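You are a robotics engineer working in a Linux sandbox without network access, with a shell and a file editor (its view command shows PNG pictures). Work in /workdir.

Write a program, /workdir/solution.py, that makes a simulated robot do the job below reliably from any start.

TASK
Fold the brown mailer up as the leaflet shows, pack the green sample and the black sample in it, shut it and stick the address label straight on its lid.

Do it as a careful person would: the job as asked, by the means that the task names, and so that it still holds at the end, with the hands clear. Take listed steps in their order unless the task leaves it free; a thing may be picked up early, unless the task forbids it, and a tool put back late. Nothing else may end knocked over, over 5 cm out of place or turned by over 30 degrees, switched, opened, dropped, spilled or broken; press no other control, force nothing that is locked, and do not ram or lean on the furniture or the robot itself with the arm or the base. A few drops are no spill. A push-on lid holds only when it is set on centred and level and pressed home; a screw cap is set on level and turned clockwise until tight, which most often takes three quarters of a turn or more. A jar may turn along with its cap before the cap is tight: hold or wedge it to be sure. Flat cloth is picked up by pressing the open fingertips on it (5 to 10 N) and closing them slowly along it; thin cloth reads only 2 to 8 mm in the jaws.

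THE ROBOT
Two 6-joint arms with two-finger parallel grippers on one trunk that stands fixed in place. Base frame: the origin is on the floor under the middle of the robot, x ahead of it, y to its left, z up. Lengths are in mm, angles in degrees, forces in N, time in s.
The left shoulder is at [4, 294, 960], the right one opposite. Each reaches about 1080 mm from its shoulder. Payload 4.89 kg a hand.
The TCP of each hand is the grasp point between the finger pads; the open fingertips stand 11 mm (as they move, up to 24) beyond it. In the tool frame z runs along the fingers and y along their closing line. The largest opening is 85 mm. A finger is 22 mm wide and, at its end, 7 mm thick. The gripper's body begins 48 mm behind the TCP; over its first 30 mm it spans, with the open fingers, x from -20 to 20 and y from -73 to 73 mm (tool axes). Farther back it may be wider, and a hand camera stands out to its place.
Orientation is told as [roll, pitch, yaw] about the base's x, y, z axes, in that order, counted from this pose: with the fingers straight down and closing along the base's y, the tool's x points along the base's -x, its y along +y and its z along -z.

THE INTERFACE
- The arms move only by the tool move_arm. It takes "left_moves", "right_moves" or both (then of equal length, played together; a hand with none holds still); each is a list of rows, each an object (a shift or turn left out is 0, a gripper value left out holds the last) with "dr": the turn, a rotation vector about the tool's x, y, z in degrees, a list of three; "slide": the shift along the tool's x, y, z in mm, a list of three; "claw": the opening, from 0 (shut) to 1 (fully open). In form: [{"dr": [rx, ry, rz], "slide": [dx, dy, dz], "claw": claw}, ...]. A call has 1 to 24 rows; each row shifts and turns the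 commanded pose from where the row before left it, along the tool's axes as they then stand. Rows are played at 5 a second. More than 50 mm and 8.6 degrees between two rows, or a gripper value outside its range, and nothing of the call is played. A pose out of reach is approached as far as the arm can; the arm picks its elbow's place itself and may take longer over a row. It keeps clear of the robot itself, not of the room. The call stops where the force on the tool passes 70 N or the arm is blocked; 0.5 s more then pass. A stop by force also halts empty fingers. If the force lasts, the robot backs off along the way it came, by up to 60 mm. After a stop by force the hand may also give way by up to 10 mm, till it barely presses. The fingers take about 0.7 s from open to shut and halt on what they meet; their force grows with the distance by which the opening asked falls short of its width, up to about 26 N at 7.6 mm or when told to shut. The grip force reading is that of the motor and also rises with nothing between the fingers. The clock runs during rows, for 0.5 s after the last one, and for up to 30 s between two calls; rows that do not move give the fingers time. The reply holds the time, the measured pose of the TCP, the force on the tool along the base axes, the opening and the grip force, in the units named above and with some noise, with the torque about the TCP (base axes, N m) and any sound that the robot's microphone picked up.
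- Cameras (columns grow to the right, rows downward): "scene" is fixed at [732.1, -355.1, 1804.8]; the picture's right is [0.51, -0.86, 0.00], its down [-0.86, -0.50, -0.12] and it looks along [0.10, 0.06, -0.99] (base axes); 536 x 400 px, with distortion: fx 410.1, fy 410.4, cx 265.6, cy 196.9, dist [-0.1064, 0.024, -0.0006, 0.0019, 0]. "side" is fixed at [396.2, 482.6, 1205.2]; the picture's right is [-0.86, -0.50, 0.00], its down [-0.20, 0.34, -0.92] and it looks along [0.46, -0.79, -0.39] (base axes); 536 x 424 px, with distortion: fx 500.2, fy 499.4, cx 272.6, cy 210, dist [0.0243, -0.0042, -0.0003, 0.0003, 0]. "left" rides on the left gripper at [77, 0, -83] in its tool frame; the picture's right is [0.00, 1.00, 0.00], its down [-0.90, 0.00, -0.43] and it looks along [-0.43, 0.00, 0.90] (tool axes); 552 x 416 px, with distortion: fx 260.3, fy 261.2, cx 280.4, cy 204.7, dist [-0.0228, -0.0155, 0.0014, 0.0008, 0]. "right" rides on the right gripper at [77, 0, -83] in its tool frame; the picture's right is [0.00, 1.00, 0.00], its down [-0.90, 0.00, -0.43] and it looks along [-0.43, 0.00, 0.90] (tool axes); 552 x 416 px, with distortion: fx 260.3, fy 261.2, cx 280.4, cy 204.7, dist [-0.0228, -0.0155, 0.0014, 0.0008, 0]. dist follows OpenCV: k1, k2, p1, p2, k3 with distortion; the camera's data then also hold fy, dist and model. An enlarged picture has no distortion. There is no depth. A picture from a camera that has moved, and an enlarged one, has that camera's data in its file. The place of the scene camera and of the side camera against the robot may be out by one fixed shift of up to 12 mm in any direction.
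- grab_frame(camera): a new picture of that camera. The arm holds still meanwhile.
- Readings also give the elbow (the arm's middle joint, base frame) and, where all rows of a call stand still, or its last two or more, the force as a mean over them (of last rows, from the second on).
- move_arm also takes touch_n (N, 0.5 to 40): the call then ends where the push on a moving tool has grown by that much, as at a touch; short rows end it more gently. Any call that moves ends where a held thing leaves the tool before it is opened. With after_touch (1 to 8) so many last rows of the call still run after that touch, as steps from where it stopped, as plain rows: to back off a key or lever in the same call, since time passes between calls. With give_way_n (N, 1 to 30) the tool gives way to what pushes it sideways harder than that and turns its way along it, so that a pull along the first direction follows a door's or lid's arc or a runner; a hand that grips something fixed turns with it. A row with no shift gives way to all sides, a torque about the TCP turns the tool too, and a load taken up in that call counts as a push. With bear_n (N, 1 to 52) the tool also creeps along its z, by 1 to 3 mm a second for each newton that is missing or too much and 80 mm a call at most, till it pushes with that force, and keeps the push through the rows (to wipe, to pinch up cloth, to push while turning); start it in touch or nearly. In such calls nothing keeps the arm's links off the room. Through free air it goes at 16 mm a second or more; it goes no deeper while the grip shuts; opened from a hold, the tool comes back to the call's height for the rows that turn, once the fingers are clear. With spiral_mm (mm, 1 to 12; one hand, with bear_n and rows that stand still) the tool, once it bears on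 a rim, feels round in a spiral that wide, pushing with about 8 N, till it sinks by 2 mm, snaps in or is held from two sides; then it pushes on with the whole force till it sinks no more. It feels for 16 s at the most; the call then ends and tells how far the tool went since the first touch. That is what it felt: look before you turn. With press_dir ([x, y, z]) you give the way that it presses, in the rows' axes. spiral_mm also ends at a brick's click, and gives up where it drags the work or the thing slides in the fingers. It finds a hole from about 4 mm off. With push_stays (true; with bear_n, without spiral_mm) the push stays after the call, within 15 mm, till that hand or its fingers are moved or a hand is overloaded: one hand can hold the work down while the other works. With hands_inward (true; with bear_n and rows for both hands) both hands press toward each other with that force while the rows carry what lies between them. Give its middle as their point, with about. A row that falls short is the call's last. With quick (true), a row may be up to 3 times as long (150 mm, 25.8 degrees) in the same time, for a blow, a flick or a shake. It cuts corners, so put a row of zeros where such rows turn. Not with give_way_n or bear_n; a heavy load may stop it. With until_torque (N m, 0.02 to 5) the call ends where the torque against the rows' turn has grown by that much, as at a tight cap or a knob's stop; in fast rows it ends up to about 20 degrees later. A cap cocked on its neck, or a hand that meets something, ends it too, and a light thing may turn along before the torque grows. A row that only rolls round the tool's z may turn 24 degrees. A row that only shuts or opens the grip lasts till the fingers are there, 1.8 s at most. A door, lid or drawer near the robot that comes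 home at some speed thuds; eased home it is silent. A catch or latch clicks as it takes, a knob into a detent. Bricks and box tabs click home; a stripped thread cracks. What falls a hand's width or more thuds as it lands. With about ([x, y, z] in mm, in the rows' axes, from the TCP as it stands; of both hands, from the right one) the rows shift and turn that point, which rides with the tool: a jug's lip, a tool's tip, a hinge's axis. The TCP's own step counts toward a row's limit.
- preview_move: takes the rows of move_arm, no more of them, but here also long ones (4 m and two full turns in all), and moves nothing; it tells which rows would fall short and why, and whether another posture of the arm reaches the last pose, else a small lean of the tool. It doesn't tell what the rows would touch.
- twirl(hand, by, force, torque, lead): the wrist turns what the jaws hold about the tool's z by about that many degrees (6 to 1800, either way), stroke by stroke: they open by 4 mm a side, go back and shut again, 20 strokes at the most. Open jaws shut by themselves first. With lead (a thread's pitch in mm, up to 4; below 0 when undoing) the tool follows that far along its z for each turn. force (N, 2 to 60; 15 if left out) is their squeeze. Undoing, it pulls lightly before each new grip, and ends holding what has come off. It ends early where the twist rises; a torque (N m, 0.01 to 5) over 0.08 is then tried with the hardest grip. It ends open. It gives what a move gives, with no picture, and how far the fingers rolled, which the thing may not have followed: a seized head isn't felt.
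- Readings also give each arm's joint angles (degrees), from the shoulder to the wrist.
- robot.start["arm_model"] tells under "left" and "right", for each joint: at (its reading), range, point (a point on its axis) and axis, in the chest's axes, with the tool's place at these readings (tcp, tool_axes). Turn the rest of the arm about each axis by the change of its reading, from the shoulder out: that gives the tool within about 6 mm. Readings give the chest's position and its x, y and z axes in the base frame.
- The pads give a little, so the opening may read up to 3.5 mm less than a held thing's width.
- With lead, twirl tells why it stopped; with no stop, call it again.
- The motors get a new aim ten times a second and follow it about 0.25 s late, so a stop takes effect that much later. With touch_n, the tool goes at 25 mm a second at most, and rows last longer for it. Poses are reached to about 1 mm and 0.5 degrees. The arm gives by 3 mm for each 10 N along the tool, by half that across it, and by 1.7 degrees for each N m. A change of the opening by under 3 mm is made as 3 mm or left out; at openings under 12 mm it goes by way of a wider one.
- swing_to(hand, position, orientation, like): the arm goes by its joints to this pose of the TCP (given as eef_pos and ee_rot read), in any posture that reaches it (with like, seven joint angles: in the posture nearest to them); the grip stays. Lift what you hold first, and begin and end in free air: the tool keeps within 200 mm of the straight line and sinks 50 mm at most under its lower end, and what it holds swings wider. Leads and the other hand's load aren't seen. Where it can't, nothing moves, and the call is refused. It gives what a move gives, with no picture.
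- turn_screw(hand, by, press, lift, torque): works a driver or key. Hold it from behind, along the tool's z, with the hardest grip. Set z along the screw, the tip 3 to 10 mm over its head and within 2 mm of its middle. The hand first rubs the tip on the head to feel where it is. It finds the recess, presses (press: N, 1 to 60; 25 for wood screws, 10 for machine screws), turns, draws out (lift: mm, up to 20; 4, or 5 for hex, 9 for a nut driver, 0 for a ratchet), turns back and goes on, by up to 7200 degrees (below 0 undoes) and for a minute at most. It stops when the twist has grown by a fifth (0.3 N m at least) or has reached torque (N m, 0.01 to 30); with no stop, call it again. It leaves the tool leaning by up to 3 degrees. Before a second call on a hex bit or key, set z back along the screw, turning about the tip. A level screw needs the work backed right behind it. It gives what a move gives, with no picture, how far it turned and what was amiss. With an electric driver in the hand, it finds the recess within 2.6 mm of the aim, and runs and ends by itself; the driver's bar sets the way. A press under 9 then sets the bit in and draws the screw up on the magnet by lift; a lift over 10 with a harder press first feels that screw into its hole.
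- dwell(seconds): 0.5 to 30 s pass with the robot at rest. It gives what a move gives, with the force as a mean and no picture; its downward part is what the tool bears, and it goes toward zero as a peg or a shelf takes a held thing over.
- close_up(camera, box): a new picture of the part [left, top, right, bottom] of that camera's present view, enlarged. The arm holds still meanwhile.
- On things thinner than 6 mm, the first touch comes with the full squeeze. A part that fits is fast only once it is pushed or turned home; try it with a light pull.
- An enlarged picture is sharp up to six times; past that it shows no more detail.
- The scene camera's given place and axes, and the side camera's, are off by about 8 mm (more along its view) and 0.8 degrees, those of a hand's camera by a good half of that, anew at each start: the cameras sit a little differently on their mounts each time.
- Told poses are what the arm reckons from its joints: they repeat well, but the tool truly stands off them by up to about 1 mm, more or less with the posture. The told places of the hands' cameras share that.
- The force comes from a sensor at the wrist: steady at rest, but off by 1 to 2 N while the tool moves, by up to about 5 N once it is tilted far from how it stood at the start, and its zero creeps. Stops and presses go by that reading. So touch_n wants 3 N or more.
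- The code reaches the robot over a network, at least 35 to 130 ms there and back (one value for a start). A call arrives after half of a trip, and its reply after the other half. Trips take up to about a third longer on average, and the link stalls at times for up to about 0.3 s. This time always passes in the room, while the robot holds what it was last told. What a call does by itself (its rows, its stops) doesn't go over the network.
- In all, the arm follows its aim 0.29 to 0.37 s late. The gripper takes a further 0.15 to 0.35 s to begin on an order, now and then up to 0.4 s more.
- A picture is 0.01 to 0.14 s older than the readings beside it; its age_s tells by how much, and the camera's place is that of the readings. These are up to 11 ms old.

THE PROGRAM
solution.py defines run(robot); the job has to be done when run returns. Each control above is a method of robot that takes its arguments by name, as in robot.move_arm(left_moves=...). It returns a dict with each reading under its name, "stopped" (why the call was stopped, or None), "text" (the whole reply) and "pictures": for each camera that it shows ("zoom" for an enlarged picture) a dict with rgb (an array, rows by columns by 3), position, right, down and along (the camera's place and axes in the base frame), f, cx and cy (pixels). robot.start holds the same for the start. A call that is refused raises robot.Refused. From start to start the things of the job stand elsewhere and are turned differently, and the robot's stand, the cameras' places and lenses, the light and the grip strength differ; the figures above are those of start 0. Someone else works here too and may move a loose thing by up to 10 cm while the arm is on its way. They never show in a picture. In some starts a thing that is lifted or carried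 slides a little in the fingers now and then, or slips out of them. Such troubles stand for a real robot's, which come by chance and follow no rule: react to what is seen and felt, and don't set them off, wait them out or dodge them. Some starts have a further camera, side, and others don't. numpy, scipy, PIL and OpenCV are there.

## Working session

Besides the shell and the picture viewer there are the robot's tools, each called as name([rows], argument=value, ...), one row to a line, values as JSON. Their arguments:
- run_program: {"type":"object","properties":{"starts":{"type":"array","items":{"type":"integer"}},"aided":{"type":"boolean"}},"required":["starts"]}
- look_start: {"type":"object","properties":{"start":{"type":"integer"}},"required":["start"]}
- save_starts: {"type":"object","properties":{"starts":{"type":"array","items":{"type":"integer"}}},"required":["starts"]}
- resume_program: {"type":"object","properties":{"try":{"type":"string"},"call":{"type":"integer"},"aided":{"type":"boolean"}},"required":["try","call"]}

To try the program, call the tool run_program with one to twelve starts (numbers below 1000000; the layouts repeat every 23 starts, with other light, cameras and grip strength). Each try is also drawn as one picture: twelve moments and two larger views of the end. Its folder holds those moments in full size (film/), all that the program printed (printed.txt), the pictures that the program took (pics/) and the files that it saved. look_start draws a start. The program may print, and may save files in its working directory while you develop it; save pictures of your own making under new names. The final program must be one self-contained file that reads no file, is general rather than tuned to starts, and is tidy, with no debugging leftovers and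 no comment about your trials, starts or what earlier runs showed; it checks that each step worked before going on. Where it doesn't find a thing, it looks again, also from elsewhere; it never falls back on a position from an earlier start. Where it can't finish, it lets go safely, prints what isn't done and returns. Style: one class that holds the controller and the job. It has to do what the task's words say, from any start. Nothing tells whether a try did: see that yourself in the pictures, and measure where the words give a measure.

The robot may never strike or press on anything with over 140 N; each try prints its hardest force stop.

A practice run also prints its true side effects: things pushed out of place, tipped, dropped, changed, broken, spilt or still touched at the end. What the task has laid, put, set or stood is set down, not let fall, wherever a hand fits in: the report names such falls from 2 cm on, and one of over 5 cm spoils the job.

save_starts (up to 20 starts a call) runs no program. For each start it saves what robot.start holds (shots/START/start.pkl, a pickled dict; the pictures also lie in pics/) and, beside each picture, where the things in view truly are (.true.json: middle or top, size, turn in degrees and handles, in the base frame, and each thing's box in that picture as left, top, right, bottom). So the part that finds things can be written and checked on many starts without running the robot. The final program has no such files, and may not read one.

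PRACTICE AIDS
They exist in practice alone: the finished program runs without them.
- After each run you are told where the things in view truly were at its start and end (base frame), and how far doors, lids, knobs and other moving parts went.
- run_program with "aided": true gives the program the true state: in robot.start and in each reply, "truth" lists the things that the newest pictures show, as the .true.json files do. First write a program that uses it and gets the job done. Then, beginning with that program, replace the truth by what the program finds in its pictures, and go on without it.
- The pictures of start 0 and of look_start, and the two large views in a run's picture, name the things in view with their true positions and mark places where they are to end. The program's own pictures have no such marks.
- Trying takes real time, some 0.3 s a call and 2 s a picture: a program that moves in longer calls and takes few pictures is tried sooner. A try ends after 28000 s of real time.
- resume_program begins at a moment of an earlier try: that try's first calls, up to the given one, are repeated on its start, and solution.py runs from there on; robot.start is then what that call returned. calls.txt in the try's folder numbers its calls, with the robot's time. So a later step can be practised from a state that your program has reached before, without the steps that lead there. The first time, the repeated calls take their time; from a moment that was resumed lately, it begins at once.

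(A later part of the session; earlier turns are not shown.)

```bash
cd /workdir && cat src/c_vision.py
```

```text
    @staticmethod
    def read(image, pixels, outside=0.0):
        pixels = pixels.astype(np.float32)
        return cv2.remap(image, pixels[..., 0], pixels[..., 1], cv2.INTER_LINEAR, borderValue=(outside,) * 4)

    def clear(self, view, points):
        """Which points lie within the picture and are not hidden by the robot."""
        place, axes = self.eye(view)
        pixels, rays = self.project(view, points), points - place
        seen = ((pixels > 3) & (pixels < np.array(view["rgb"].shape[1::-1]) - 4)).all(-1) & (rays @ axes[2] > 20)
        length = np.linalg.norm(rays, axis=-1, keepdims=True)
        balls = view["robot"][np.linalg.norm(view["robot"][:, :3] - place, axis=1) > view["robot"][:, 3] + 15]
        centres, radii = balls[:, :3] - place, balls[:, 3]
        ahead = rays / length @ centres.T
        return seen & ~((ahead > 0) & (ahead < length + radii) & ((centres ** 2).sum(1) - ahead ** 2 < radii ** 2)).any(-1)

    def grid(self, xs, ys, height=0.0):
        return np.stack([*np.meshgrid(xs, ys, indexing="ij"), np.full((len(xs), len(ys)), self.table + height)], -1)

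    def develop(self, view):
        """Adds the picture's warmth (log of red over blue), greenness and lightness, against the table's grey."""
        red, green, blue = cv2.split(np.log(cv2.GaussianBlur(view["rgb"].astype(np.float32), (0, 0), 0.7) + 3))
        tones = cv2.merge([red - blue, green - red, green])
        if view["camera"] not in self.grey:
            points = self.grid(np.arange(660, 930, 10), np.arange(-700, 120, 10))
            table = self.read(tones, self.project(view, points))[self.clear(view, points)]
            self.grey[view["camera"]] = np.median(table[abs(table[:, 0] - np.percentile(table[:, 0], 30)) < 0.08], 0)
        view["warmth"], view["green"], view["light"] = cv2.split(tones - self.grey[view["camera"]])
        return view

    def tone(self, view, thing):
        """The picture as a likeness, from 0 to 1, to the thing's colour."""
        kind = thing["kind"]
        if kind not in view:
            if kind == "mailer":
                image = view["warmth"] / 0.5
            elif kind == "green sample":
                image = view["green"] / 0.45
            elif kind in ("black sample", "feeder"):
                image = -view["light"] - 2 * np.maximum(view["green"], 0) - 3 * np.maximum(view["warmth"] - 0.1, 0)
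                image /= 0.55 if kind == "feeder" else 1.05
            else:
                size = int(12 * view["f"] / np.linalg.norm(self.middle(thing) - view["position"])) * 2 + 1
                image = cv2.morphologyEx(view["light"], cv2.MORPH_CLOSE, cv2.getStructuringElement(cv2.MORPH_ELLIPSE, (size, size))) / 0.35
            view[kind] = np.clip(image, 0, 1.6 if kind == "black sample" else 1)
        return view[kind]

    def presence(self, view, thing):
        return np.clip((self.tone(view, thing) - 0.64) * 5, -1, 1)

    # ------------------------------------------------------------------ shapes
    # A thing is a dict: its kind, x, y, yaw, the height z of its underside and the angles of its hinges.

    def middle(self, thing):
        return np.array([thing["x"], thing["y"], self.table + thing["z"] + THICKNESS[thing["kind"]] / 2])

    def frames(self, thing):
        """The axes and origin of each panel's mid-plane in the base frame."""
        frames = {}
        for name, (parent, point, axis, _) in PANELS[thing["kind"]].items():
            if parent is None:
                frames[name] = turn(Z, thing["yaw"]), self.middle(thing)
            else:
                (axes, origin), fold = frames[parent], turn(axis, thing[name])
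                frames[name] = axes @ fold, origin + axes @ (point - fold @ point)
        return frames

    def solids(self, thing):
        """The corners of each panel."""
        rims, half = RIMS[thing["kind"]], THICKNESS[thing["kind"]] / 2 * Z
        return [np.r_[rims[name][0] + half, rims[name][0] - half] @ axes.T + origin
                for name, (axes, origin) in self.frames(thing).items()]

    def rim_points(self, thing):
        """Points on the panels' rims, with the way along the rim, outward and to the upper face."""
        parts = []
        for name, (axes, origin) in self.frames(thing).items():
            part = RIMS[thing["kind"]][name][1] @ axes.T
            part[:, 0] += origin
            across = np.broadcast_to(axes[:, 2] * THICKNESS[thing["kind"]] / 2, (len(part), 1, 3))
            parts.append(np.concatenate([part, across], 1))
        return np.concatenate(parts)

    @staticmethod
    def paint(polygons, shape):
        mask = np.zeros(shape, np.uint8)
        for polygon in polygons:
            cv2.fillConvexPoly(mask, cv2.convexHull(np.clip(polygon * 16, -1e6, 1e6).astype(np.int32)), 1, shift=4)
        return mask

    def outline(self, view, thing, reach):
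        """The rim points on the thing's outline in a picture: their index, face, pixel and outward normal,
        how far along that normal (within reach, in pixels) the picture has an edge, and whether it has one."""
        points, along, outward, across = self.rim_points(thing).transpose(1, 0, 2)
        middle = self.project(view, points)
        tangent = self.project(view, points + along) - middle
        normals = tangent[:, ::-1] * (1, -1) / (np.linalg.norm(tangent, axis=1, keepdims=True) + 1e-9)
        normals *= np.sign(((self.project(view, points + outward) - middle) * normals).sum(1, keepdims=True))
        face = np.sign(((self.project(view, points + across) - middle) * normals).sum(1, keepdims=True))
        pixels = self.project(view, points + face * across)
        mask = self.paint([self.project(view, solid) * 2 for solid in self.solids(thing)], np.array(view["rgb"].shape[:2]) * 2)
        cover = self.read(mask, 2 * (pixels[:, None] + np.c_[[-2, 1, 2.5, 4, reach / 2 + 4]] * normals[:, None]))
        index = np.flatnonzero((cover[:, 0] > 0) & (cover[:, 1:].max(1) == 0) & self.clear(view, points))
        offsets, fall = self.steps_down(self.tone(view, thing), pixels, normals, reach)
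        return index, face[index], pixels[index], normals[index], offsets[index], fall[index] > 0.2

    def steps_down(self, image, pixels, normals, reach):
        """Where an image falls most along each normal within reach, and by how much."""
        offsets = np.arange(-reach - 3, reach + 3.1, 0.5)
        profile = self.read(image, pixels[:, None] + offsets[:, None] * normals[:, None], np.nan)
        fall = cv2.filter2D(np.nan_to_num(profile), -1, np.float32([[1] * 6 + [0] + [-1] * 6]) / 6)[:, 6:-6]
        best = np.clip((fall * (1 - 0.3 * (offsets[6:-6] / reach) ** 2)).argmax(1), 1, fall.shape[1] - 2)
        before, peak, after = (fall[np.arange(len(best)), best + i] for i in (-1, 0, 1))
        fine = np.clip(0.5 * (after - before) / np.maximum(2 * peak - before - after, 1e-6), -1, 1)
        return (best + fine) / 2 - reach, np.where(np.isnan(profile).any(1), 0, peak)

    def match(self, views, thing, within=2.0):
        """The share of the thing's visible outline that the pictures bear out."""
        edges = [self.outline(view, thing, within + 3)[4:] for view in views]
        return sum((found & (abs(offsets) < within)).sum() for offsets, found in edges) / max(sum(len(e[0]) for e in edges), 1)

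    def cover(self, views, thing):
        """The area in which the thing would cover its own colour, less that in which it would cover another."""
        solids, area = self.solids(thing), 0.0
        for view in views:
            mask = self.paint([self.project(view, solid) for solid in solids], view["rgb"].shape[:2])
            scale = (self.middle(thing) - view["position"]) @ view["axes"][2] / view["f"]
            area += self.presence(view, thing)[mask > 0].sum() * scale ** 2
        return area

    def fit(self, views, thing, spread, mounts=()):
        """Fits the outline to the pictures. Spread gives the free items and how far each may be off;
        mounts names the cameras whose seats on their mounts are fitted too."""
        thing, keys = dict(thing), list(spread)
        sigma = np.r_[list(spread.values()), [8, 8, 8, 0.8, 0.8, 0.8] * len(mounts)]

        def get():
            return np.concatenate([[thing[key] for key in keys], *(self.mount[camera] for camera in mounts)])

        def put(values):
            thing.update(zip(keys, values))
            self.mount.update(zip(mounts, values[len(keys):].reshape(-1, 6)))

        def pixels(edges):
            points = self.rim_points(thing)
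            return np.concatenate([self.project(view, points[index, 0] + face * points[index, 3])
                                   for view, (index, face, *_) in zip(views, edges)])

        prior = np.r_[get()[:len(keys)], np.zeros(6 * len(mounts))]
        for reach in (14, 14, 9, 6, 4, 3, 3):
            edges = [self.outline(view, thing, reach) for view in views]
            start, normals, offsets, found = (np.concatenate([edge[i] for edge in edges]) for i in (2, 3, 4, 5))
            values, slopes = get(), []
            for change in np.eye(len(values)) * 0.05:
                put(values + change)
                slopes.append(((pixels(edges) - start) * normals).sum(1) / 0.05)
            slopes, step = np.array(slopes).T, np.zeros(len(values))
            for scale in (reach, reach / 2, reach / 4, reach / 4):
                weight = found / (1 + ((offsets - slopes @ step) / scale) ** 2) ** 2 / 4
                step = np.linalg.solve(slopes.T * weight @ slopes + np.diag(sigma ** -2),
                                       slopes.T * weight @ offsets + (prior - values) / sigma ** 2)
            put(values + step)
        return thing

    def search(self, view, thing, radius, span):
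        """The thing, shifted within radius and turned within span to where it best covers its colour in a picture."""
        cell, half, border = {"mailer": (4, 68, 9), "feeder": (4, 34, 9)}.get(thing["kind"], (2, 34, 13))
        steps = cell * np.arange(-half - radius // cell, half + radius // cell + 1)
        points = self.grid(thing["x"] + steps, thing["y"] + steps, thing["z"])
        seen = self.read(self.presence(view, thing), self.project(view, points)) * self.clear(view, points)
        if thing["kind"] != "mailer":
            seen[points[..., 0] < self.edge - 30] = -1
        eye, best = self.eye(view)[0], (-np.inf,)
        for yaw in thing["yaw"] + np.arange(-span, span + 1, 4):
            shadows = [eye + (solid - eye) * (eye[2] - points[0, 0, 2]) / (eye[2] - solid[:, 2:])
                       for solid in self.solids({**thing, "yaw": yaw})]
            mask = self.paint([((s[:, :2] - (thing["x"], thing["y"])) / cell + half)[:, ::-1] for s in shadows], (2 * half + 1,) * 2)
            ring = cv2.dilate(mask, np.ones((border, border), np.uint8)) - mask
            score = cv2.matchTemplate(seen.astype(np.float32), mask.astype(np.float32) - ring, cv2.TM_CCORR)
            i, j = np.unravel_index(score.argmax(), score.shape)
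            best = max(best, (score[i, j], *points[i + half, j + half, :2], yaw))
        return {**thing, "x": best[1], "y": best[2], "yaw": best[3]}

    def front_edge(self, views):
        """The x at which the table's grey begins, before the workplace."""
        xs = np.arange(480.0, 780)
        points, profiles = self.grid(xs, WORK_Y + np.arange(-200, 200, 5)), []
        for view in views:
            pixels = self.project(view, points)
            blank = self.paint([self.project(view, solid) for solid in self.solids(self.box)], view["rgb"].shape[:2])
            free = self.clear(view, points) & (self.read(cv2.dilate(blank, np.ones((7, 7), np.uint8)), pixels) == 0)
            profiles.append(np.ma.masked_array(np.clip(self.read(view["warmth"], pixels), 0, 0.5), ~free))
        profile = np.ma.median(np.ma.concatenate(profiles, 1), 1).filled(0)
        fall = np.convolve(profile, [-1] * 6 + [0] + [1] * 6, "valid") / 6
        if fall.max() < 0.1:
            raise RuntimeError("the table's edge isn't to be seen")
        return xs[6 + fall.argmax()]
```

```bash
cd /workdir && sed -n 1,330p src/d_steps.py
```

```text
    # ------------------------------------------------------------------ finding things

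    def overhead(self, thing, margin):
        corners = np.concatenate(self.solids(thing))
        return self.picture("scene", np.concatenate([corners + margin * way for way in (X, -X, Y, -Y)]))

    def views(self, thing, margin=40):
        return [self.overhead(thing, margin), self.picture("left"), self.picture("right")]

    def whole_table(self, camera="scene"):
        return self.picture(camera, self.grid([520, 1060], [-880, 240]).reshape(4, 3) if camera == "scene" else None)

    def find(self, guess, radius, span):
        """Looks for a thing about a guess: from above, then with the hands' cameras."""
        self.stand_aside()
        for camera in ("scene", "left", "right", "scene"):
            view = self.whole_table(camera)
            thing = self.fit([view], self.search(view, guess, radius, span), POSE)
            if self.match([view], thing) > 0.75 and self.cover([view], thing) > 500:
                return thing
        raise RuntimeError(f"the {guess['kind']} isn't to be seen")

    def find_sample(self, kind):
        return self.find(dict(kind=kind, x=820, y=-80, z=0, yaw=0), 320, 90)

    def find_label(self):
        feeder = self.find(dict(kind="feeder", x=860, y=-650, z=0, yaw=0), 280, 44)
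        label = self.find(dict(feeder, kind="label", z=FEEDER_HEIGHT), 80, 90)
        if turn(Z, label["yaw"])[:, 1] @ (self.middle(feeder) - self.middle(label)) < 0:
            label["yaw"] += 180
        return label

    def settle(self, views, box, doubts):
        """Fits the mailer. Doubts gives hinges that may stand anywhere from their last angle to a new one."""
        choices = [dict(zip(doubts, angles)) for angles in itertools.product(
            *(np.linspace(self.shape[name], angle, 7 if len(doubts) < 3 else 3) for name, angle in doubts.items()))]
        for spread in (POSE, {**POSE, **{name: 10 if name in doubts or "lid" in name else 4 for name in HINGES}}):
            box = max(({**box, **angles} for angles in choices), key=lambda choice: self.cover(views, choice) + sum(choice[name] for name in doubts))
            box = self.fit(views, box, spread)
        return box

    def locate(self, doubts=()):
        """Finds the mailer's place and the angles of its hinges, with the hands aside."""
        self.stand_aside()
        doubts, guess = dict(doubts), {**self.box, **self.shape}
        views = self.views({**guess, **doubts})
        box = self.settle(views, guess, doubts)
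        if self.match(views, box) < 0.7:
            views[0] = self.whole_table()
            span = 180 if self.shape["front wall"] < 45 else 44
            found = [self.search(views[0], {**guess, **angles}, 400, span) for angles in ({}, doubts)]
            box = max([box] + [self.settle(views, choice, doubts) for choice in found], key=lambda choice: self.cover(views, choice))
            views[0] = self.overhead(box, 40)
            box = self.settle(views, {**box, **self.shape}, doubts)
            if self.match(views, box) < 0.45:
                raise RuntimeError("the mailer isn't to be made out")
        self.box = box

    def confirm(self):
        """With a hand about to touch the mailer, checks that it still lies where it was seen."""
        self.resync()
        views = self.views(self.box)
        seen = self.fit(views, self.box, POSE)
        if self.match(views, seen) < 0.45 or np.linalg.norm(self.middle(seen) - self.middle(self.box)) > 8:
            raise RuntimeError("the mailer has been moved")

    def calibrate(self, *sides):
        """Looks at the flat blank from several ways to find how the cameras sit, and where the table ends."""
        views = self.views(self.box)
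        target = self.placed(self.box, (40 * Y, DOWN))[0][0]
        for side in sides:
            for tilt, bearing, roll in ((5, 180, -50), (30, 180, 0), (25, 145, 50)):
                toward = -np.array([sin(tilt) * cos(bearing), side * sin(tilt) * sin(bearing), cos(tilt)])
                self.move(HAND[side], (target - 250 * toward, aim(toward, -X) @ turn(Z, side * roll)), wait=1)
                views.append(self.picture(HAND[side]))
            self.stand_aside()
        before = dict(self.mount)
        for _ in range(2):
            self.box = self.fit(views, self.box, {**POSE, "back wall": 1, "lid": 1}, list(self.mount))
        if min(self.match([view], self.box) for view in views) < 0.7:
            self.mount = before
            raise RuntimeError("the pictures of the blank don't agree")
        self.edge = self.front_edge(views[1:])

    # ------------------------------------------------------------------ trying and checking

    def attempt(self, name, action, done, look):
        """Acts and looks until a step is done."""
        for _ in range(4):
            if done():
                return
            try:
                action()
            except RuntimeError as trouble:
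                print(f"{name}: {trouble}")
                self.let_go()
            look()
        if not done():
            raise TimeoutError(f"{name} failed four times")

    def insist(self, name, action):
        """Repeats an action that checks itself until it goes through."""
        outcome = []
        self.attempt(name, lambda: outcome.append(action()), lambda: outcome, lambda: None)

    def fold(self, action, angles, slack):
        """Acts until the hinges are seen to stand at their angles, or at most slack short of them."""
        self.attempt("Folding the " + " and ".join(angles), action,
                     lambda: all(self.box[name] > angle - slack for name, angle in angles.items()), lambda: self.locate(angles))
        self.shape.update(angles)

    # ------------------------------------------------------------------ moving the mailer

    def bring(self, depth, yaw, slack):
        """Brings the middle of the mailer's floor to the workplace, a depth behind the table's edge."""
        def there():
            return (abs(self.box["x"] - self.edge - depth) < slack and abs(self.box["y"] - WORK_Y) < 20 + slack
                    and abs(wrap(self.box["yaw"] - yaw)) < 3 + slack / 3)

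        move = self.steer if self.shape["back wall"] < 45 else self.swivel if self.shape["front wall"] < 45 else self.slide
        self.attempt("Moving the mailer", lambda: move(self.edge + depth, yaw), there, self.locate)

    def steer(self, x, yaw):
        """Slides the blank with the open fingers astride an inner wall and their tips on the table. They don't
        squeeze it: they take it along only while they turn it, so it is turned all the way."""
        def astride(side, z, opening, twist=0):
            return (side * 177, 0, z), turn(Z, twist) @ aim(-Z, -side * X), opening

        def awkward(side):
            tip, axes, _ = self.placed(box, astride(side, 0, 85))[0]
            leftward = 1 if box["y"] < WORK_Y - 40 else -1
            return self.strain("right", tip, axes) + 5 * max(self.edge + 5 - tip[0], 0) - leftward * tip[1] / 6 - tip[0] / 16

        def sweep(grasp, start, end):
            count = int(max(abs(end[2] - start[2]) / 3, np.hypot(end[0] - start[0], end[1] - start[1]) / 8)) + 2
            poses = [dict(box, x=pose[0], y=pose[1], yaw=pose[2] + offset) for pose in np.linspace(start, end, count)]
            self.box = poses[-1]
            self.move("right", *(self.placed(pose, grasp)[0] for pose in poses), step=30, wait=1)

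        box = dict(self.box)
        side = min((1, -1), key=awkward)
        bearing, goal = wrap(box["yaw"] + 90 - 90 * side), wrap(yaw + 90 - 90 * side)
        offset, first, last = box["yaw"] - bearing, -1 if bearing > -20 else 1, np.sign(goal)
        self.move("right", *self.placed(box, astride(side, 130, 85), astride(side, 40, 85)), wait=1)
        self.confirm()
        self.move("right", *self.placed(box, astride(side, 10, 85)), wait=1)
        if not self.move("right", *self.placed(box, astride(side, -8, 85)), step=3, touch_n=6) or self.tip("right")[2] > self.table + 2:
            raise RuntimeError("the fingers didn't come down on the table beside the blank")
        self.table = self.tip("right")[2]
        self.move("right", *self.placed(box, astride(side, 1, 80)), wait=4)
        self.move("right", *self.placed(box, astride(side, -2.2, 80)), wait=1)
        turned = box["x"], box["y"], np.clip(bearing, -85, 85) + 8 * first
        arrived = x, WORK_Y, np.clip(turned[2] + first * max(15, 0.3 * np.hypot(x - box["x"], WORK_Y - box["y"])), -50, 50)
        sweep(astride(side, -2.2, 80, 10 * first), (box["x"], box["y"], bearing), turned)
        sweep(astride(side, -2.2, 80, 10 * first), turned, arrived)
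        sweep(astride(side, -2.2, 80, 10 * last), arrived, (x, WORK_Y, goal - 30 * last))
        views = self.views(self.box, 80)[:2]
        seen = self.fit(views, self.search(views[0], self.box, 40, 12), POSE)
        point, axes = self.held_as("right", seen)
        if self.match(views, seen) < 0.5 or abs(point[1]) > 12 or side * point[0] > 205:
            raise RuntimeError("the blank didn't follow the fingers")
        sweep((point, axes), (seen["x"], seen["y"], seen["yaw"] - offset), (x, WORK_Y, goal))
        self.move("right", *self.placed(self.box, (point + 4 * Z, turn(Z, -6 * last) @ axes, 85)), wait=3)
        self.nudge("right", 130 * Z)

    def swivel(self, x, yaw):
        """Turns the blank by its standing tuck flap. While it turns it slides easily, so the creases don't give."""
        frame, origin = self.frames(self.box)["tuck flap"]
        point, axes = origin + 200 * frame[:, 1], aim(-frame[:, 1], -frame[:, 0])
        self.move("right", (self.aside("right")[0] + 60 * Z,), (point - 75 * axes[:, 2], axes, 60), wait=1)
        self.confirm()
        self.move("right", (point, axes), (point, axes, 30), (point, axes, 0), step=25, wait=5)
        if not 0.8 < self.gap("right") < 6:
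            raise RuntimeError("the fingers missed the tuck flap")
        grasp, start = self.held_as("right", self.box), (self.box["x"], self.box["y"], wrap(self.box["yaw"]))
        poses = np.r_[np.linspace(start, (x, WORK_Y, yaw + 35), 20), np.linspace((x, WORK_Y, yaw + 35), (x, WORK_Y, yaw), 8)]
        self.box = dict(self.box, x=x, y=WORK_Y, yaw=yaw)
        self.move("right", *(self.placed(dict(self.box, x=pose[0], y=pose[1], yaw=pose[2]), grasp)[0] for pose in poses), wait=1)
        self.move("right", (None, None, 40), wait=4)
        self.nudge("right", -75 * self.command["right"][1][:, 2])
        self.nudge("right", (-120, -150, 0))

    def seize(self, side):
        """Takes the front wall from above, with the hand that leaves one side free."""
        hand, axes, point = HAND[-side], lean(-side, 22, 0, -side * X), np.array([-side * 10, -41.5, 30])
        self.go(hand, (point - 110 * axes[:, 2] - 5 * Y, axes, 50), wait=1)
        self.confirm()
        self.go(hand, (point - 5 * Y, axes), step=30)
        self.go(hand, (point - 5 * Y, axes, 20), (point, axes, 0), wait=5)
        if not 0.8 < self.gap(hand) < 6:
            raise RuntimeError("the fingers missed the front wall")

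    def unseize(self, side):
        hand = HAND[-side]
        self.move(hand, (None, None, 30), wait=4)
        self.nudge(hand, -110 * self.command[hand][1][:, 2])

    def slide(self, x, yaw):
        side = 1 if self.box["y"] > WORK_Y - 50 else -1
        self.seize(side)
        grasp = self.held_as(HAND[-side], self.box)
        self.box = dict(self.box, x=x, y=WORK_Y, yaw=yaw)
        self.move(HAND[-side], *self.placed(self.box, grasp), step=10, wait=1)
        self.unseize(side)

    # ------------------------------------------------------------------ folding the tray

    def raise_wall(self, depth, yaw):
        """Lifts the long wall that overhangs the table's edge and bends it well over, so that it springs back upright."""
        def under(angle):
            pitch = np.clip(angle - 32, 15, 78)
            axes = aim(cos(pitch) * Y - sin(pitch) * Z, -sin(pitch) * Y - cos(pitch) * Z)
            return (50, -41.5, 1.45) + turn(X, -angle) @ (0, -47, -1.45) + 11 * axes[:, 0], axes, 0

        self.bring(depth, yaw, 11)
        holder, spot = lean(1, 40), np.array([128.3, 13.5, 7.7])
        self.go("right", (spot + 100 * Z, holder, 0), (spot + 40 * Z, holder), wait=1)
        self.confirm()
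        self.bear("right", spot, holder, 38)
        start, axes, _ = under(0)
        round_lid = [(-250, -20, 120), (-250, -10, -95), (0, -10, -95)]
        self.go("left", *((start + shift, axes, 0) for shift in (round_lid if yaw > 0 else [(0, -40, 120), (0, -35, -15), (0, 0, -15)])))
        self.go("left", (start - 10 * Z, axes), under(0), step=15)
        self.go("left", *map(under, np.linspace(0, 135, 21)[1:]), wait=2)
        before = self.force("left")
        for angle in range(140, 165, 4):
            self.go("left", under(angle), wait=2)
            if np.linalg.norm(self.force("left") - before) > 7:
                break
        self.call("dwell", seconds=6)
        end, axes, _ = under(80)
        self.go("left", *map(under, np.linspace(angle, 80, 10)[1:]), (end + (0, -60, 40), axes), (end + (-200, -100, 120), axes))
        self.go("right", (spot + 10 * Z, holder), (spot + (60, 0, 80), holder), step=20)

    def hold_floor(self, side):
        hand, axes, spot = HAND[-side], lean(-side, 12, 8), np.array([-side * 5, 4, 4.5])
        self.go(hand, ((-side * 120, -40, 150), axes, 0), (spot - 90 * axes[:, 2], axes), wait=1)
        self.confirm()
        self.bear(hand, spot, axes, 32)

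    def unhold_floor(self, side):
        axes, spot = lean(-side, 12, 8), np.array([-side * 5, 4, 4.5])
        self.go(HAND[-side], (spot - 10 * axes[:, 2], axes), (spot - 100 * axes[:, 2], axes), ((-side * 170, -40, 150), axes), step=25)

    @staticmethod
    def behind_flap(side, toward, angle, radius):
        """Where the shut fingertips stand, from a flap's upright hinge, to push it round by an angle."""
        along, across = np.array([[side * cos(angle), toward * sin(angle), 0], [-side * sin(angle), toward * cos(angle), 0]])
        return radius * along - across * (1.45 + 5 * abs(sin(angle)) + 11 * abs(cos(angle)))

    def push_ears(self, side):
        hand, axes = HAND[side], lean(side, 48)
        for toward in (1, -1):
            def push(angle):
                point = (side * 79.9, -toward * 45, 13.5) + self.behind_flap(side, toward, angle, 27)
                return point, lean(side, 48, 0 if toward > 0 else np.interp(angle, [45, 120], [0, 8]))

            self.go(hand, ((side * 175, -toward * 73, 60), axes, 0), ((side * 135, -toward * 73, 16), axes),
                    (push(0)[0] - toward * 15 * Y, axes))
            self.go(hand, *map(push, np.linspace(0, 158, 12)), wait=12)
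            self.go(hand, *map(push, (135, 110, 90, 70)), ((side * 140, -toward * 21, 25), axes), ((side * 175, -toward * 21, 60), axes))
        self.go(hand, ((side * 200, -40, 120), axes))

    def fold_ears(self, side):
        self.bring(20, -90, 4)
        self.hold_floor(side)
        self.push_ears(side)
        self.unhold_floor(side)

    def raise_outer_wall(self, side):
        """Lifts a side wall by the corner that overhangs the table's edge; an ear that is in its way is folded again."""
        hand, axes = HAND[side], lean(side, 0, 50, -Z)

        def under(angle):
            return np.array([side * (83.3 + 46 * cos(angle) + 9 * sin(angle)), -34, 1.45 + 46 * sin(angle) - 13 * cos(angle)]), axes

        self.bring(20, -90, 4)
        self.hold_floor(side)
        below = [((side * 150, -80, 90), axes, 0), ((side * 135, -70, -28), axes), ((side * 130, -34, -28), axes)]
        self.go(hand, *below, wait=1)
        if self.go(hand, *map(under, np.linspace(0, 50, 7)), step=12, touch_n=9):
            self.go(hand, *below[::-1], step=20)
            self.push_ears(side)
        else:
            self.go(hand, *map(under, np.linspace(57, 84, 4)), step=12, wait=8)
            self.go(hand, *map(under, (70, 55, 40)), (under(38)[0] - 40 * Y, axes), ((side * 200, -80, 100), axes), step=25)
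        self.unhold_floor(side)

    def roll_inner_wall(self, side):
        """One finger keeps the side wall upright while the other rolls its inner half over the ears and down."""
        hand = HAND[side]

        def astride(outside, inside):
            outside, inside = (np.array([side * u, -6, z]) for u, z in (outside, inside))
            return (outside + inside) / 2, aim(side * np.cross(Y, outside - inside), -Y), np.linalg.norm(outside - inside)

        self.bring(60, -90, 12)
        self.seize(side)
        self.go(hand, astride((245, 55), (213, 100)), astride((225, 25), (193, 70)))
        self.go(hand, astride((165, 25), (133, 70)), astride((135, 28), (103, 73)), astride((107, 43), (75, 88)), step=12)
        self.go(hand, astride((86, 45), (55, 90)), step=8, wait=1)
        self.go(hand, astride((84.8, 30), (35, 89)), step=6, wait=2)
        for height, inside in ((28, (28, 66)), (22, (31, 40)), (15, (43, 22)), (11, (58, 12.5)), (10, (75, 10))):
            self.go(hand, astride((84.8, height), inside), step=5, wait=3)
        point, axes, _ = astride((84.8, 10), (75, 10))
        clicks = self.clicks
        self.go(hand, (point, axes, 0), wait=5)
        self.go(hand, (point, axes, 30), wait=4)
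        self.go(hand, (point + 70 * Z, axes), ((side * 100, -20, 110), axes), step=20)
        axes = lean(side, 10, 8)
        self.go(hand, ((side * 90, -10, 90), axes, 0), wait=3)
        for depth in (54, 50):
            self.go(hand, ((side * 80, -5, 70), axes))
            self.go(hand, ((side * 80, -5, depth), axes), step=4, wait=2)
            if self.clicks > clicks:
                break
        self.go(hand, ((side * 80, -5, 100), axes), ((side * 170, -40, 150), axes))
        self.unseize(side)

    def right_back_wall(self):
        axes = aim((-0.9, -0.7, -0.9), Z)
        self.seize(1)
        self.go("right", ((200, 100, 130), axes, 0), ((55, 88, 45), axes), ((50, 66, 45), axes))
        self.go("right", ((50, 44, 45), axes), step=3, wait=3)
        self.go("right", ((55, 85, 45), axes), ((200, 100, 130), axes))
        self.unseize(1)

    # ------------------------------------------------------------------ the samples
```

```bash
cd /workdir && sed -n 330,606p src/d_steps.py
```

```text
    def strain(self, hand, tip, axes):
        """How far a pose lies beyond easy reach, or the hand's camera beyond an easy roll."""
        shoulder = np.add(self.robot.start["arm_model"][hand]["point"][0], self.reply["chest position"])
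        return max(np.linalg.norm((tip - 242 * axes[:, 2] - shoulder)[:2]) - 890, 0) + 300 * max(axes[0, 0] - 0.45, 0)

    def pick(self, hand, sample, axes, width):
        """Takes a sample by its sides. Returns where it lay."""
        point = (4.5 + 11 * abs(axes[2, 0])) * Z
        self.move(hand, *self.placed(sample, (point + 100 * Z, axes, min(width + 22, 85))), wait=3)
        for height in (60, 20):
            view = self.picture(hand)
            sample = self.fit([view], self.search(view, sample, 20, 8), POSE)
            if self.match([view], sample) < 0.6:
                raise RuntimeError(f"the {sample['kind']} has been moved")
            self.move(hand, *self.placed(sample, (point + height * Z, axes)), wait=2)
        if self.move(hand, *self.placed(sample, (point, axes)), step=5, touch_n=8):
            raise RuntimeError("a finger came down on something")
        if abs(self.grip(hand, width - 10) - width + 1) > 4:
            raise RuntimeError(f"the fingers missed the {sample['kind']}")
        self.loaded = hand
        return sample

    def set_down(self, hand, goal, grasp):
        """Lowers a sample until it bears, and lets go of it unless it has landed on something else."""
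        self.move(hand, *self.placed(goal, (grasp[0] - 8 * Z, grasp[1])), step=5, touch_n=6)
        if self.held_as(hand, goal)[0][2] > grasp[0][2] + 14:
            return False
        self.loaded = None
        self.nudge(hand, 0.5 * Z)
        self.grip(hand, min(self.gap(hand) + 12, 85))
        self.nudge(hand, 110 * Z, step=25)
        return True

    def park(self, kind):
        """Moves a sample to the row on the left, clear of the workplace."""
        sample = self.find_sample(kind)
        slots = [dict(sample, x=self.edge + depth, y=108) for depth in (160, 262)]
        try:
            other = self.middle(self.find_sample(SAMPLES[SAMPLES.index(kind) - 1]))
            slot = max(slots, key=lambda place: min(np.linalg.norm(self.middle(place) - other), 125))
        except RuntimeError:
            slot = slots[0]
        plans = [(hand, turn(Z, flip) @ turn(Y, -tilt) @ DOWN, dict(slot, yaw=flip), tilt)
                 for hand in ("left", "right") for flip in (0, 180) for tilt in (0, 12, 24, 35)]
        hand, axes, goal, _ = min(plans, key=lambda plan: plan[3] / 4 + sum(
            self.strain(plan[0], *self.placed(place, (np.zeros(3), plan[1]))[0]) for place in (sample, plan[2])))
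        sample = self.pick(hand, sample, axes, 54)
        grasp = self.held_as(hand, sample)
        height = 24 if self.shape["front wall"] < 45 or sample["y"] > self.box["y"] + 90 else 215
        self.move(hand, *(self.placed(place, (grasp[0] + height * Z, axes))[0] for place in (sample, goal)), step=25)
        if not self.set_down(hand, goal, grasp):
            raise RuntimeError("the place for the sample is taken")

    def make_room(self):
        for kind in sorted(SAMPLES, key=lambda name: -self.find_sample(name)["y"]):
            self.insist(f"Moving the {kind} aside", lambda: self.park(kind))

    def in_box(self, kind):
        view = self.overhead(self.box, 10)
        floor = self.grid(np.arange(-70, 71, 2), np.arange(-36, 37, 2), 28) @ turn(Z, self.box["yaw"]).T + (self.box["x"], self.box["y"], 0)
        return (self.read(self.presence(view, dict(kind=kind)), self.project(view, floor)) > 0).sum() * 4 > 900

    def pack(self, kind):
        """Lays a sample lengthwise in the tray, on the floor or on the other sample."""
        def easiest():
            sample = self.find_sample(kind)
            turns = [dict(sample, yaw=sample["yaw"] + flip) for flip in (0, 180)]
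            return min(((self.strain("left", *self.placed(choice, (np.zeros(3), axes))[0]), choice) for choice in turns), key=lambda pair: pair[0])

        axes = lean(1, 0, 11.5)
        self.bring(60, -90, 15)
        strain, sample = easiest()
        if strain > 25 or sample["y"] < self.box["y"] + 150:
            self.park(kind)
            strain, sample = easiest()
        sample = self.pick("left", sample, axes, 80)
        grasp = self.held_as("left", sample)
        goal, lifted = dict(self.box, z=2.9 + 17 * SAMPLES.index(kind)), (grasp[0] + 24 * Z, axes)
        way = self.placed(sample, lifted) + self.placed(self.box, *((grasp[0] + shift, axes) for shift in ((-190, -4, 30), (-150, -4, 76), (0, -2, 76))))
        self.move("left", *way, step=25, wait=1)
        try:
            self.confirm()
            if self.set_down("left", goal, grasp):
                self.go("left", ((-170, -40, 160), axes))
                return
        except RuntimeError:
            if not self.loaded:
                raise
        self.move("left", *way[::-1], step=25)
        self.set_down("left", sample, grasp)
        raise RuntimeError(f"the {kind} didn't go into the tray")

    # ------------------------------------------------------------------ the lid

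    def seize_tuck(self, side):
        hand, axes, point = HAND[-side], lean(-side, 10, 0, -side * X), np.array([-side * 5, 41.5, 152])
        self.bring(60, -90, 35)
        self.go(hand, ((-side * 150, 0, 260), axes, 85), (point - 70 * axes[:, 2] + 4 * Y, axes), step=30, wait=1)
        self.confirm()
        self.go(hand, (point + 4 * Y, axes), step=30)
        self.go(hand, (point + 3 * Y, axes, 30), (point, axes, 0), wait=5)
        if not 0.8 < self.gap(hand) < 6:
            raise RuntimeError("the fingers missed the tuck flap")
        return point, axes

    def fold_wing(self, side):
        def push(angle):
            return (side * 72, 41.5, 104) + self.behind_flap(side, -1, angle, 40), lean(side, 45, np.interp(angle, [45, 120], [0, 12]))

        hand, holder, slant = HAND[side], HAND[-side], lean(side, 45)
        point, axes = self.seize_tuck(side)
        self.nudge(holder, -3 * Z, wait=1)
        self.go(hand, ((side * 200, 75, 150), slant, 0), (push(0)[0] + 20 * Y, slant))
        self.go(hand, *map(push, np.linspace(0, 170, 14)), wait=14)
        self.go(hand, *map(push, (135, 110, 90, 70)), ((side * 180, -10, 150), slant))
        self.go(holder, (point, axes), (point, axes, 40), wait=4)
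        self.go(holder, (point - 70 * axes[:, 2], axes), ((-side * 190, 30, 230), axes))

    @staticmethod
    def on_lid(angle, down=0.0, out=0.0):
        """A point of the lid at a hinge angle: down from its crease with the tuck flap, and out from its mid-plane."""
        return (0, 41.5, 60.5) + turn(X, angle) @ (0, out, 79.5 - down)

    def crease_tuck(self):
        def bent(lid, angle, out=0):
            return self.on_lid(lid) + turn(X, angle) @ (point - self.on_lid(0) - out * axes[:, 2]) - 2 * Z, turn(X, angle) @ axes

        point, axes = self.seize_tuck(1)
        for lid, angle in ((-12, 20), (-22, 45), (-28, 65), (-30, 85)):
            self.go("left", bent(lid, angle), step=10, wait=1)
        self.call("dwell", seconds=3)
        self.go("left", bent(-22, 65), bent(-12, 57), step=10, wait=1)
        self.go("left", bent(-12, 57) + (30,), wait=4)
        self.go("left", bent(-12, 57, 60))

    def shut_lid(self):
        """Pushes the lid forward, pinches the tuck flap in, carries it behind the front wall and presses the lid home."""
        def behind(lid, down, tilt, opening):
            axes = aim(-turn(X, -tilt) @ Z, X)
            return self.on_lid(lid, down, 1.45) - turn(X, -tilt) @ Y * opening / 2, axes, opening

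        def pinch(lid, tuck, down, up):
            low, high = self.on_lid(lid, down, 1.45), self.on_lid(lid) + turn(X, lid + tuck) @ (0, 1.45, up)
            return (low + high) / 2, aim(np.cross(low - high, X), X), min(np.linalg.norm(low - high), 85)

        self.bring(60, -90, 45)
        holder, spot = lean(-1, 19, 0, -X), np.array([-90, -5, 60.5])
        self.go("left", ((-170, -20, 140), holder, 40), (spot + (-8, 0, 25), holder), wait=1)
        self.confirm()
        self.bear("left", spot, holder, 28)
        point, axes, _ = behind(-15, 18, 20, 85)
        self.go("right", ((170, 0, 240), axes, 85), (point + 80 * Z, axes), (point, axes))
        self.go("right", behind(0, 20, 20, 85), behind(20, 20, 24, 85), behind(42, 20, 26, 85), step=12, wait=1)
        for pose in ((42, 55, 24, 42), (42, 80, 30, 40), (42, 100, 35, 38), (40, 120, 35, 35),
                     (48, 122, 35, 32), (56, 118, 35, 28), (64, 112, 35, 24)):
            self.go("right", pinch(*pose), step=6, wait=3)
        self.go("right", behind(64, 35, 0, 80), wait=3)
        for lid in (72, 82, 88, 92, 96):
            self.go("right", behind(lid, 30, 0, 80), step=5, wait=2)
        self.call("dwell", seconds=4)
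        self.nudge("right", 15 * Z, step=4)
        self.nudge("right", 100 * Z)
        self.go("left", (spot + 8 * Z, holder), (spot + (-70, 0, 60), holder), step=15)

    # ------------------------------------------------------------------ the label

    @staticmethod
    def label_axes(pitch):
        """The hand's axes for a pinch on the label's left end, in the label's frame."""
        fall = cos(pitch) * X - sin(pitch) * Z
        return aim(cos(36) * fall + sin(36) * Y, sin(36) * fall - cos(36) * Y)

    def peel(self):
        label, axes, point = self.find_label(), self.label_axes(36), np.array([-29.5, -10, 2])
        self.move("left", ((520, 250, 1000), DOWN))
        views = []
        for shift in (100 * Z - 60 * axes[:, 2], np.array([-25, -45, 40])):
            self.move("right", *self.placed(label, (point + shift, axes, 28)), wait=2)
            views.append(self.picture("right"))
            label = self.fit(views, self.search(views[-1], label, 12, 4), {**POSE, "z": 0.7})
            if self.match(views, label) < 0.6:
                raise RuntimeError("the label has been moved")
        for shift, opening, step, wait in (((-15, -30, 0), 28, 20, 0), ((0, 0, 0), 28, 10, 2), ((0, 0, 0), 13, 10, 3), ((1, 0, 7), 13, 3, 1),
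                                           ((1, 0, 8), 0, 3, 5), ((8, 0, 35), 0, 4, 2), ((15, 0, 90), 0, 10, 0)):
            self.move("right", *self.placed(label, (point + shift, axes, opening)), step=step, wait=wait)

    def stick_label(self):
        """Lowers the label's free end on the lid, holds it there with the other hand, lets go and presses it on."""
        axes, presser = self.label_axes(30), aim((0.15, -0.12, -1), X)
        self.peel()
        self.go("right", ((2, -10, 131), axes), step=20, wait=4)
        expected = dict(self.box, kind="label", z=126)
        expected["x"], expected["y"], _ = self.placed(self.box, (31.5 * X, DOWN))[0][0]
        view = self.overhead(expected, 70)
        label = self.fit([view], self.search(view, expected, 40, 40), POSE)
        if self.match([view], label, 4) < 0.5:
            raise RuntimeError("the label isn't in the fingers")
        twist = wrap(expected["yaw"] - label["yaw"], 180)
        origin = self.middle(expected) - turn(Z, twist) @ (self.middle(label) - self.middle(self.box))
        frame = dict(self.box, x=origin[0], y=origin[1], yaw=self.box["yaw"] + twist)
        self.move("right", *self.placed(frame, ((2, -10, 110), axes)), step=10)
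        self.move("right", *self.placed(frame, *(((62.5 - np.sqrt(71.5 ** 2 - z ** 2), -10, 61 + z), axes) for z in (42, 30, 16))), step=3, wait=2)
        self.go("left", ((-120, 60, 240), presser, 0), ((20, 20, 200), presser), ((42, 0, 72), presser))
        self.go("left", ((42, 0, 53), presser), step=4, wait=2)
        self.move("right", (None, None, 10), wait=4)
        back = -unit(self.command["right"][1][:, 2] * (1, 1, 0))
        self.nudge("right", 12 * back, step=2)
        self.nudge("right", 25 * back, step=5)
        self.nudge("right", (-40, 0, 60))
        self.move("right", self.aside("right"))
        last = 42
        for u in (57, 25, 5, -12):
            self.go("left", ((last, 0, 68), presser), ((u, 0, 68), presser), step=10)
            self.go("left", ((u, 0, 53), presser), step=4, wait=3)
            last = u
        self.nudge("left", 100 * Z, step=20)

    def label_on_lid(self):
        """The label, if it is seen on the lid."""
        view = self.overhead(self.box, 20)
        label = self.fit([view], self.search(view, dict(self.box, kind="label", z=61), 60, 88), POSE)
        return label if self.match([view], label, 4) > 0.6 and self.cover([view], label) > 1500 else None

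    # ------------------------------------------------------------------ the job

    def survey(self):
        self.box = self.find(self.box, 320, 180)
        self.calibrate(1)

    def lay_out(self):
        self.locate()
        self.bring(70, 90, 11)
        self.calibrate(1, -1)

    def steps(self):
        """The job's steps, in the leaflet's order."""
        def fold(action, slack, **angles):
            return lambda: self.fold(action, angles, slack)

        def sided(side, **angles):
            return {f"{HAND[side]} {name.replace('_', ' ')}": angle for name, angle in angles.items()}

        yield "find the blank", lambda: self.insist("Finding the blank", self.survey)
        yield "make room", self.make_room
        yield "lay the blank out", lambda: self.insist("Laying the blank out", self.lay_out)
        yield "back wall", fold(lambda: self.raise_wall(70, 90), 11, **{"back wall": 80})
        yield "front wall", fold(lambda: self.raise_wall(58, -90), 12, **{"front wall": 82})
        for side in (1, -1):
            yield HAND[side] + " ears", fold(lambda: self.fold_ears(side), 30, **sided(side, front_ear=87, back_ear=87))
        for side in (-1, 1):
            yield HAND[side] + " outer wall", fold(lambda: self.raise_outer_wall(side), 12, **sided(side, outer_wall=46))
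        for side in (1, -1):
            yield HAND[side] + " inner wall", fold(lambda: self.roll_inner_wall(side), 20, **sided(side, outer_wall=90, wall_top=84, inner_wall=95))
            self.shape["front wall"] = 90
        yield "back wall upright", fold(self.right_back_wall, 4, **{"back wall": 90})
        for kind in SAMPLES:
            yield "pack the " + kind, lambda: self.attempt("Packing the " + kind, lambda: self.pack(kind), lambda: self.in_box(kind), self.locate)
        for side in (-1, 1):
            yield HAND[side] + " wing", fold(lambda: self.fold_wing(side), 8, **sided(side, lid_wing=95))
        yield "tuck flap", fold(self.crease_tuck, 15, **{"tuck flap": 55})
        yield "shut the lid", fold(self.shut_lid, 5, **{"lid": 91, "tuck flap": 88})
        yield "stick the label on", lambda: self.attempt("Sticking the label on", self.stick_label, self.label_on_lid, self.locate)

    def work(self):
        steps = self.steps()
        for name, step in steps:
            try:
                step()
            except (RuntimeError, TimeoutError, self.robot.Refused) as trouble:
                print(f"Giving up: {trouble}. Not done: " + ", ".join([name] + [rest for rest, _ in steps]) + ".")
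                return self.let_go()
        print("The mailer is folded, packed, shut and labelled.")


def run(robot):
    MailerJob(robot).work()
```

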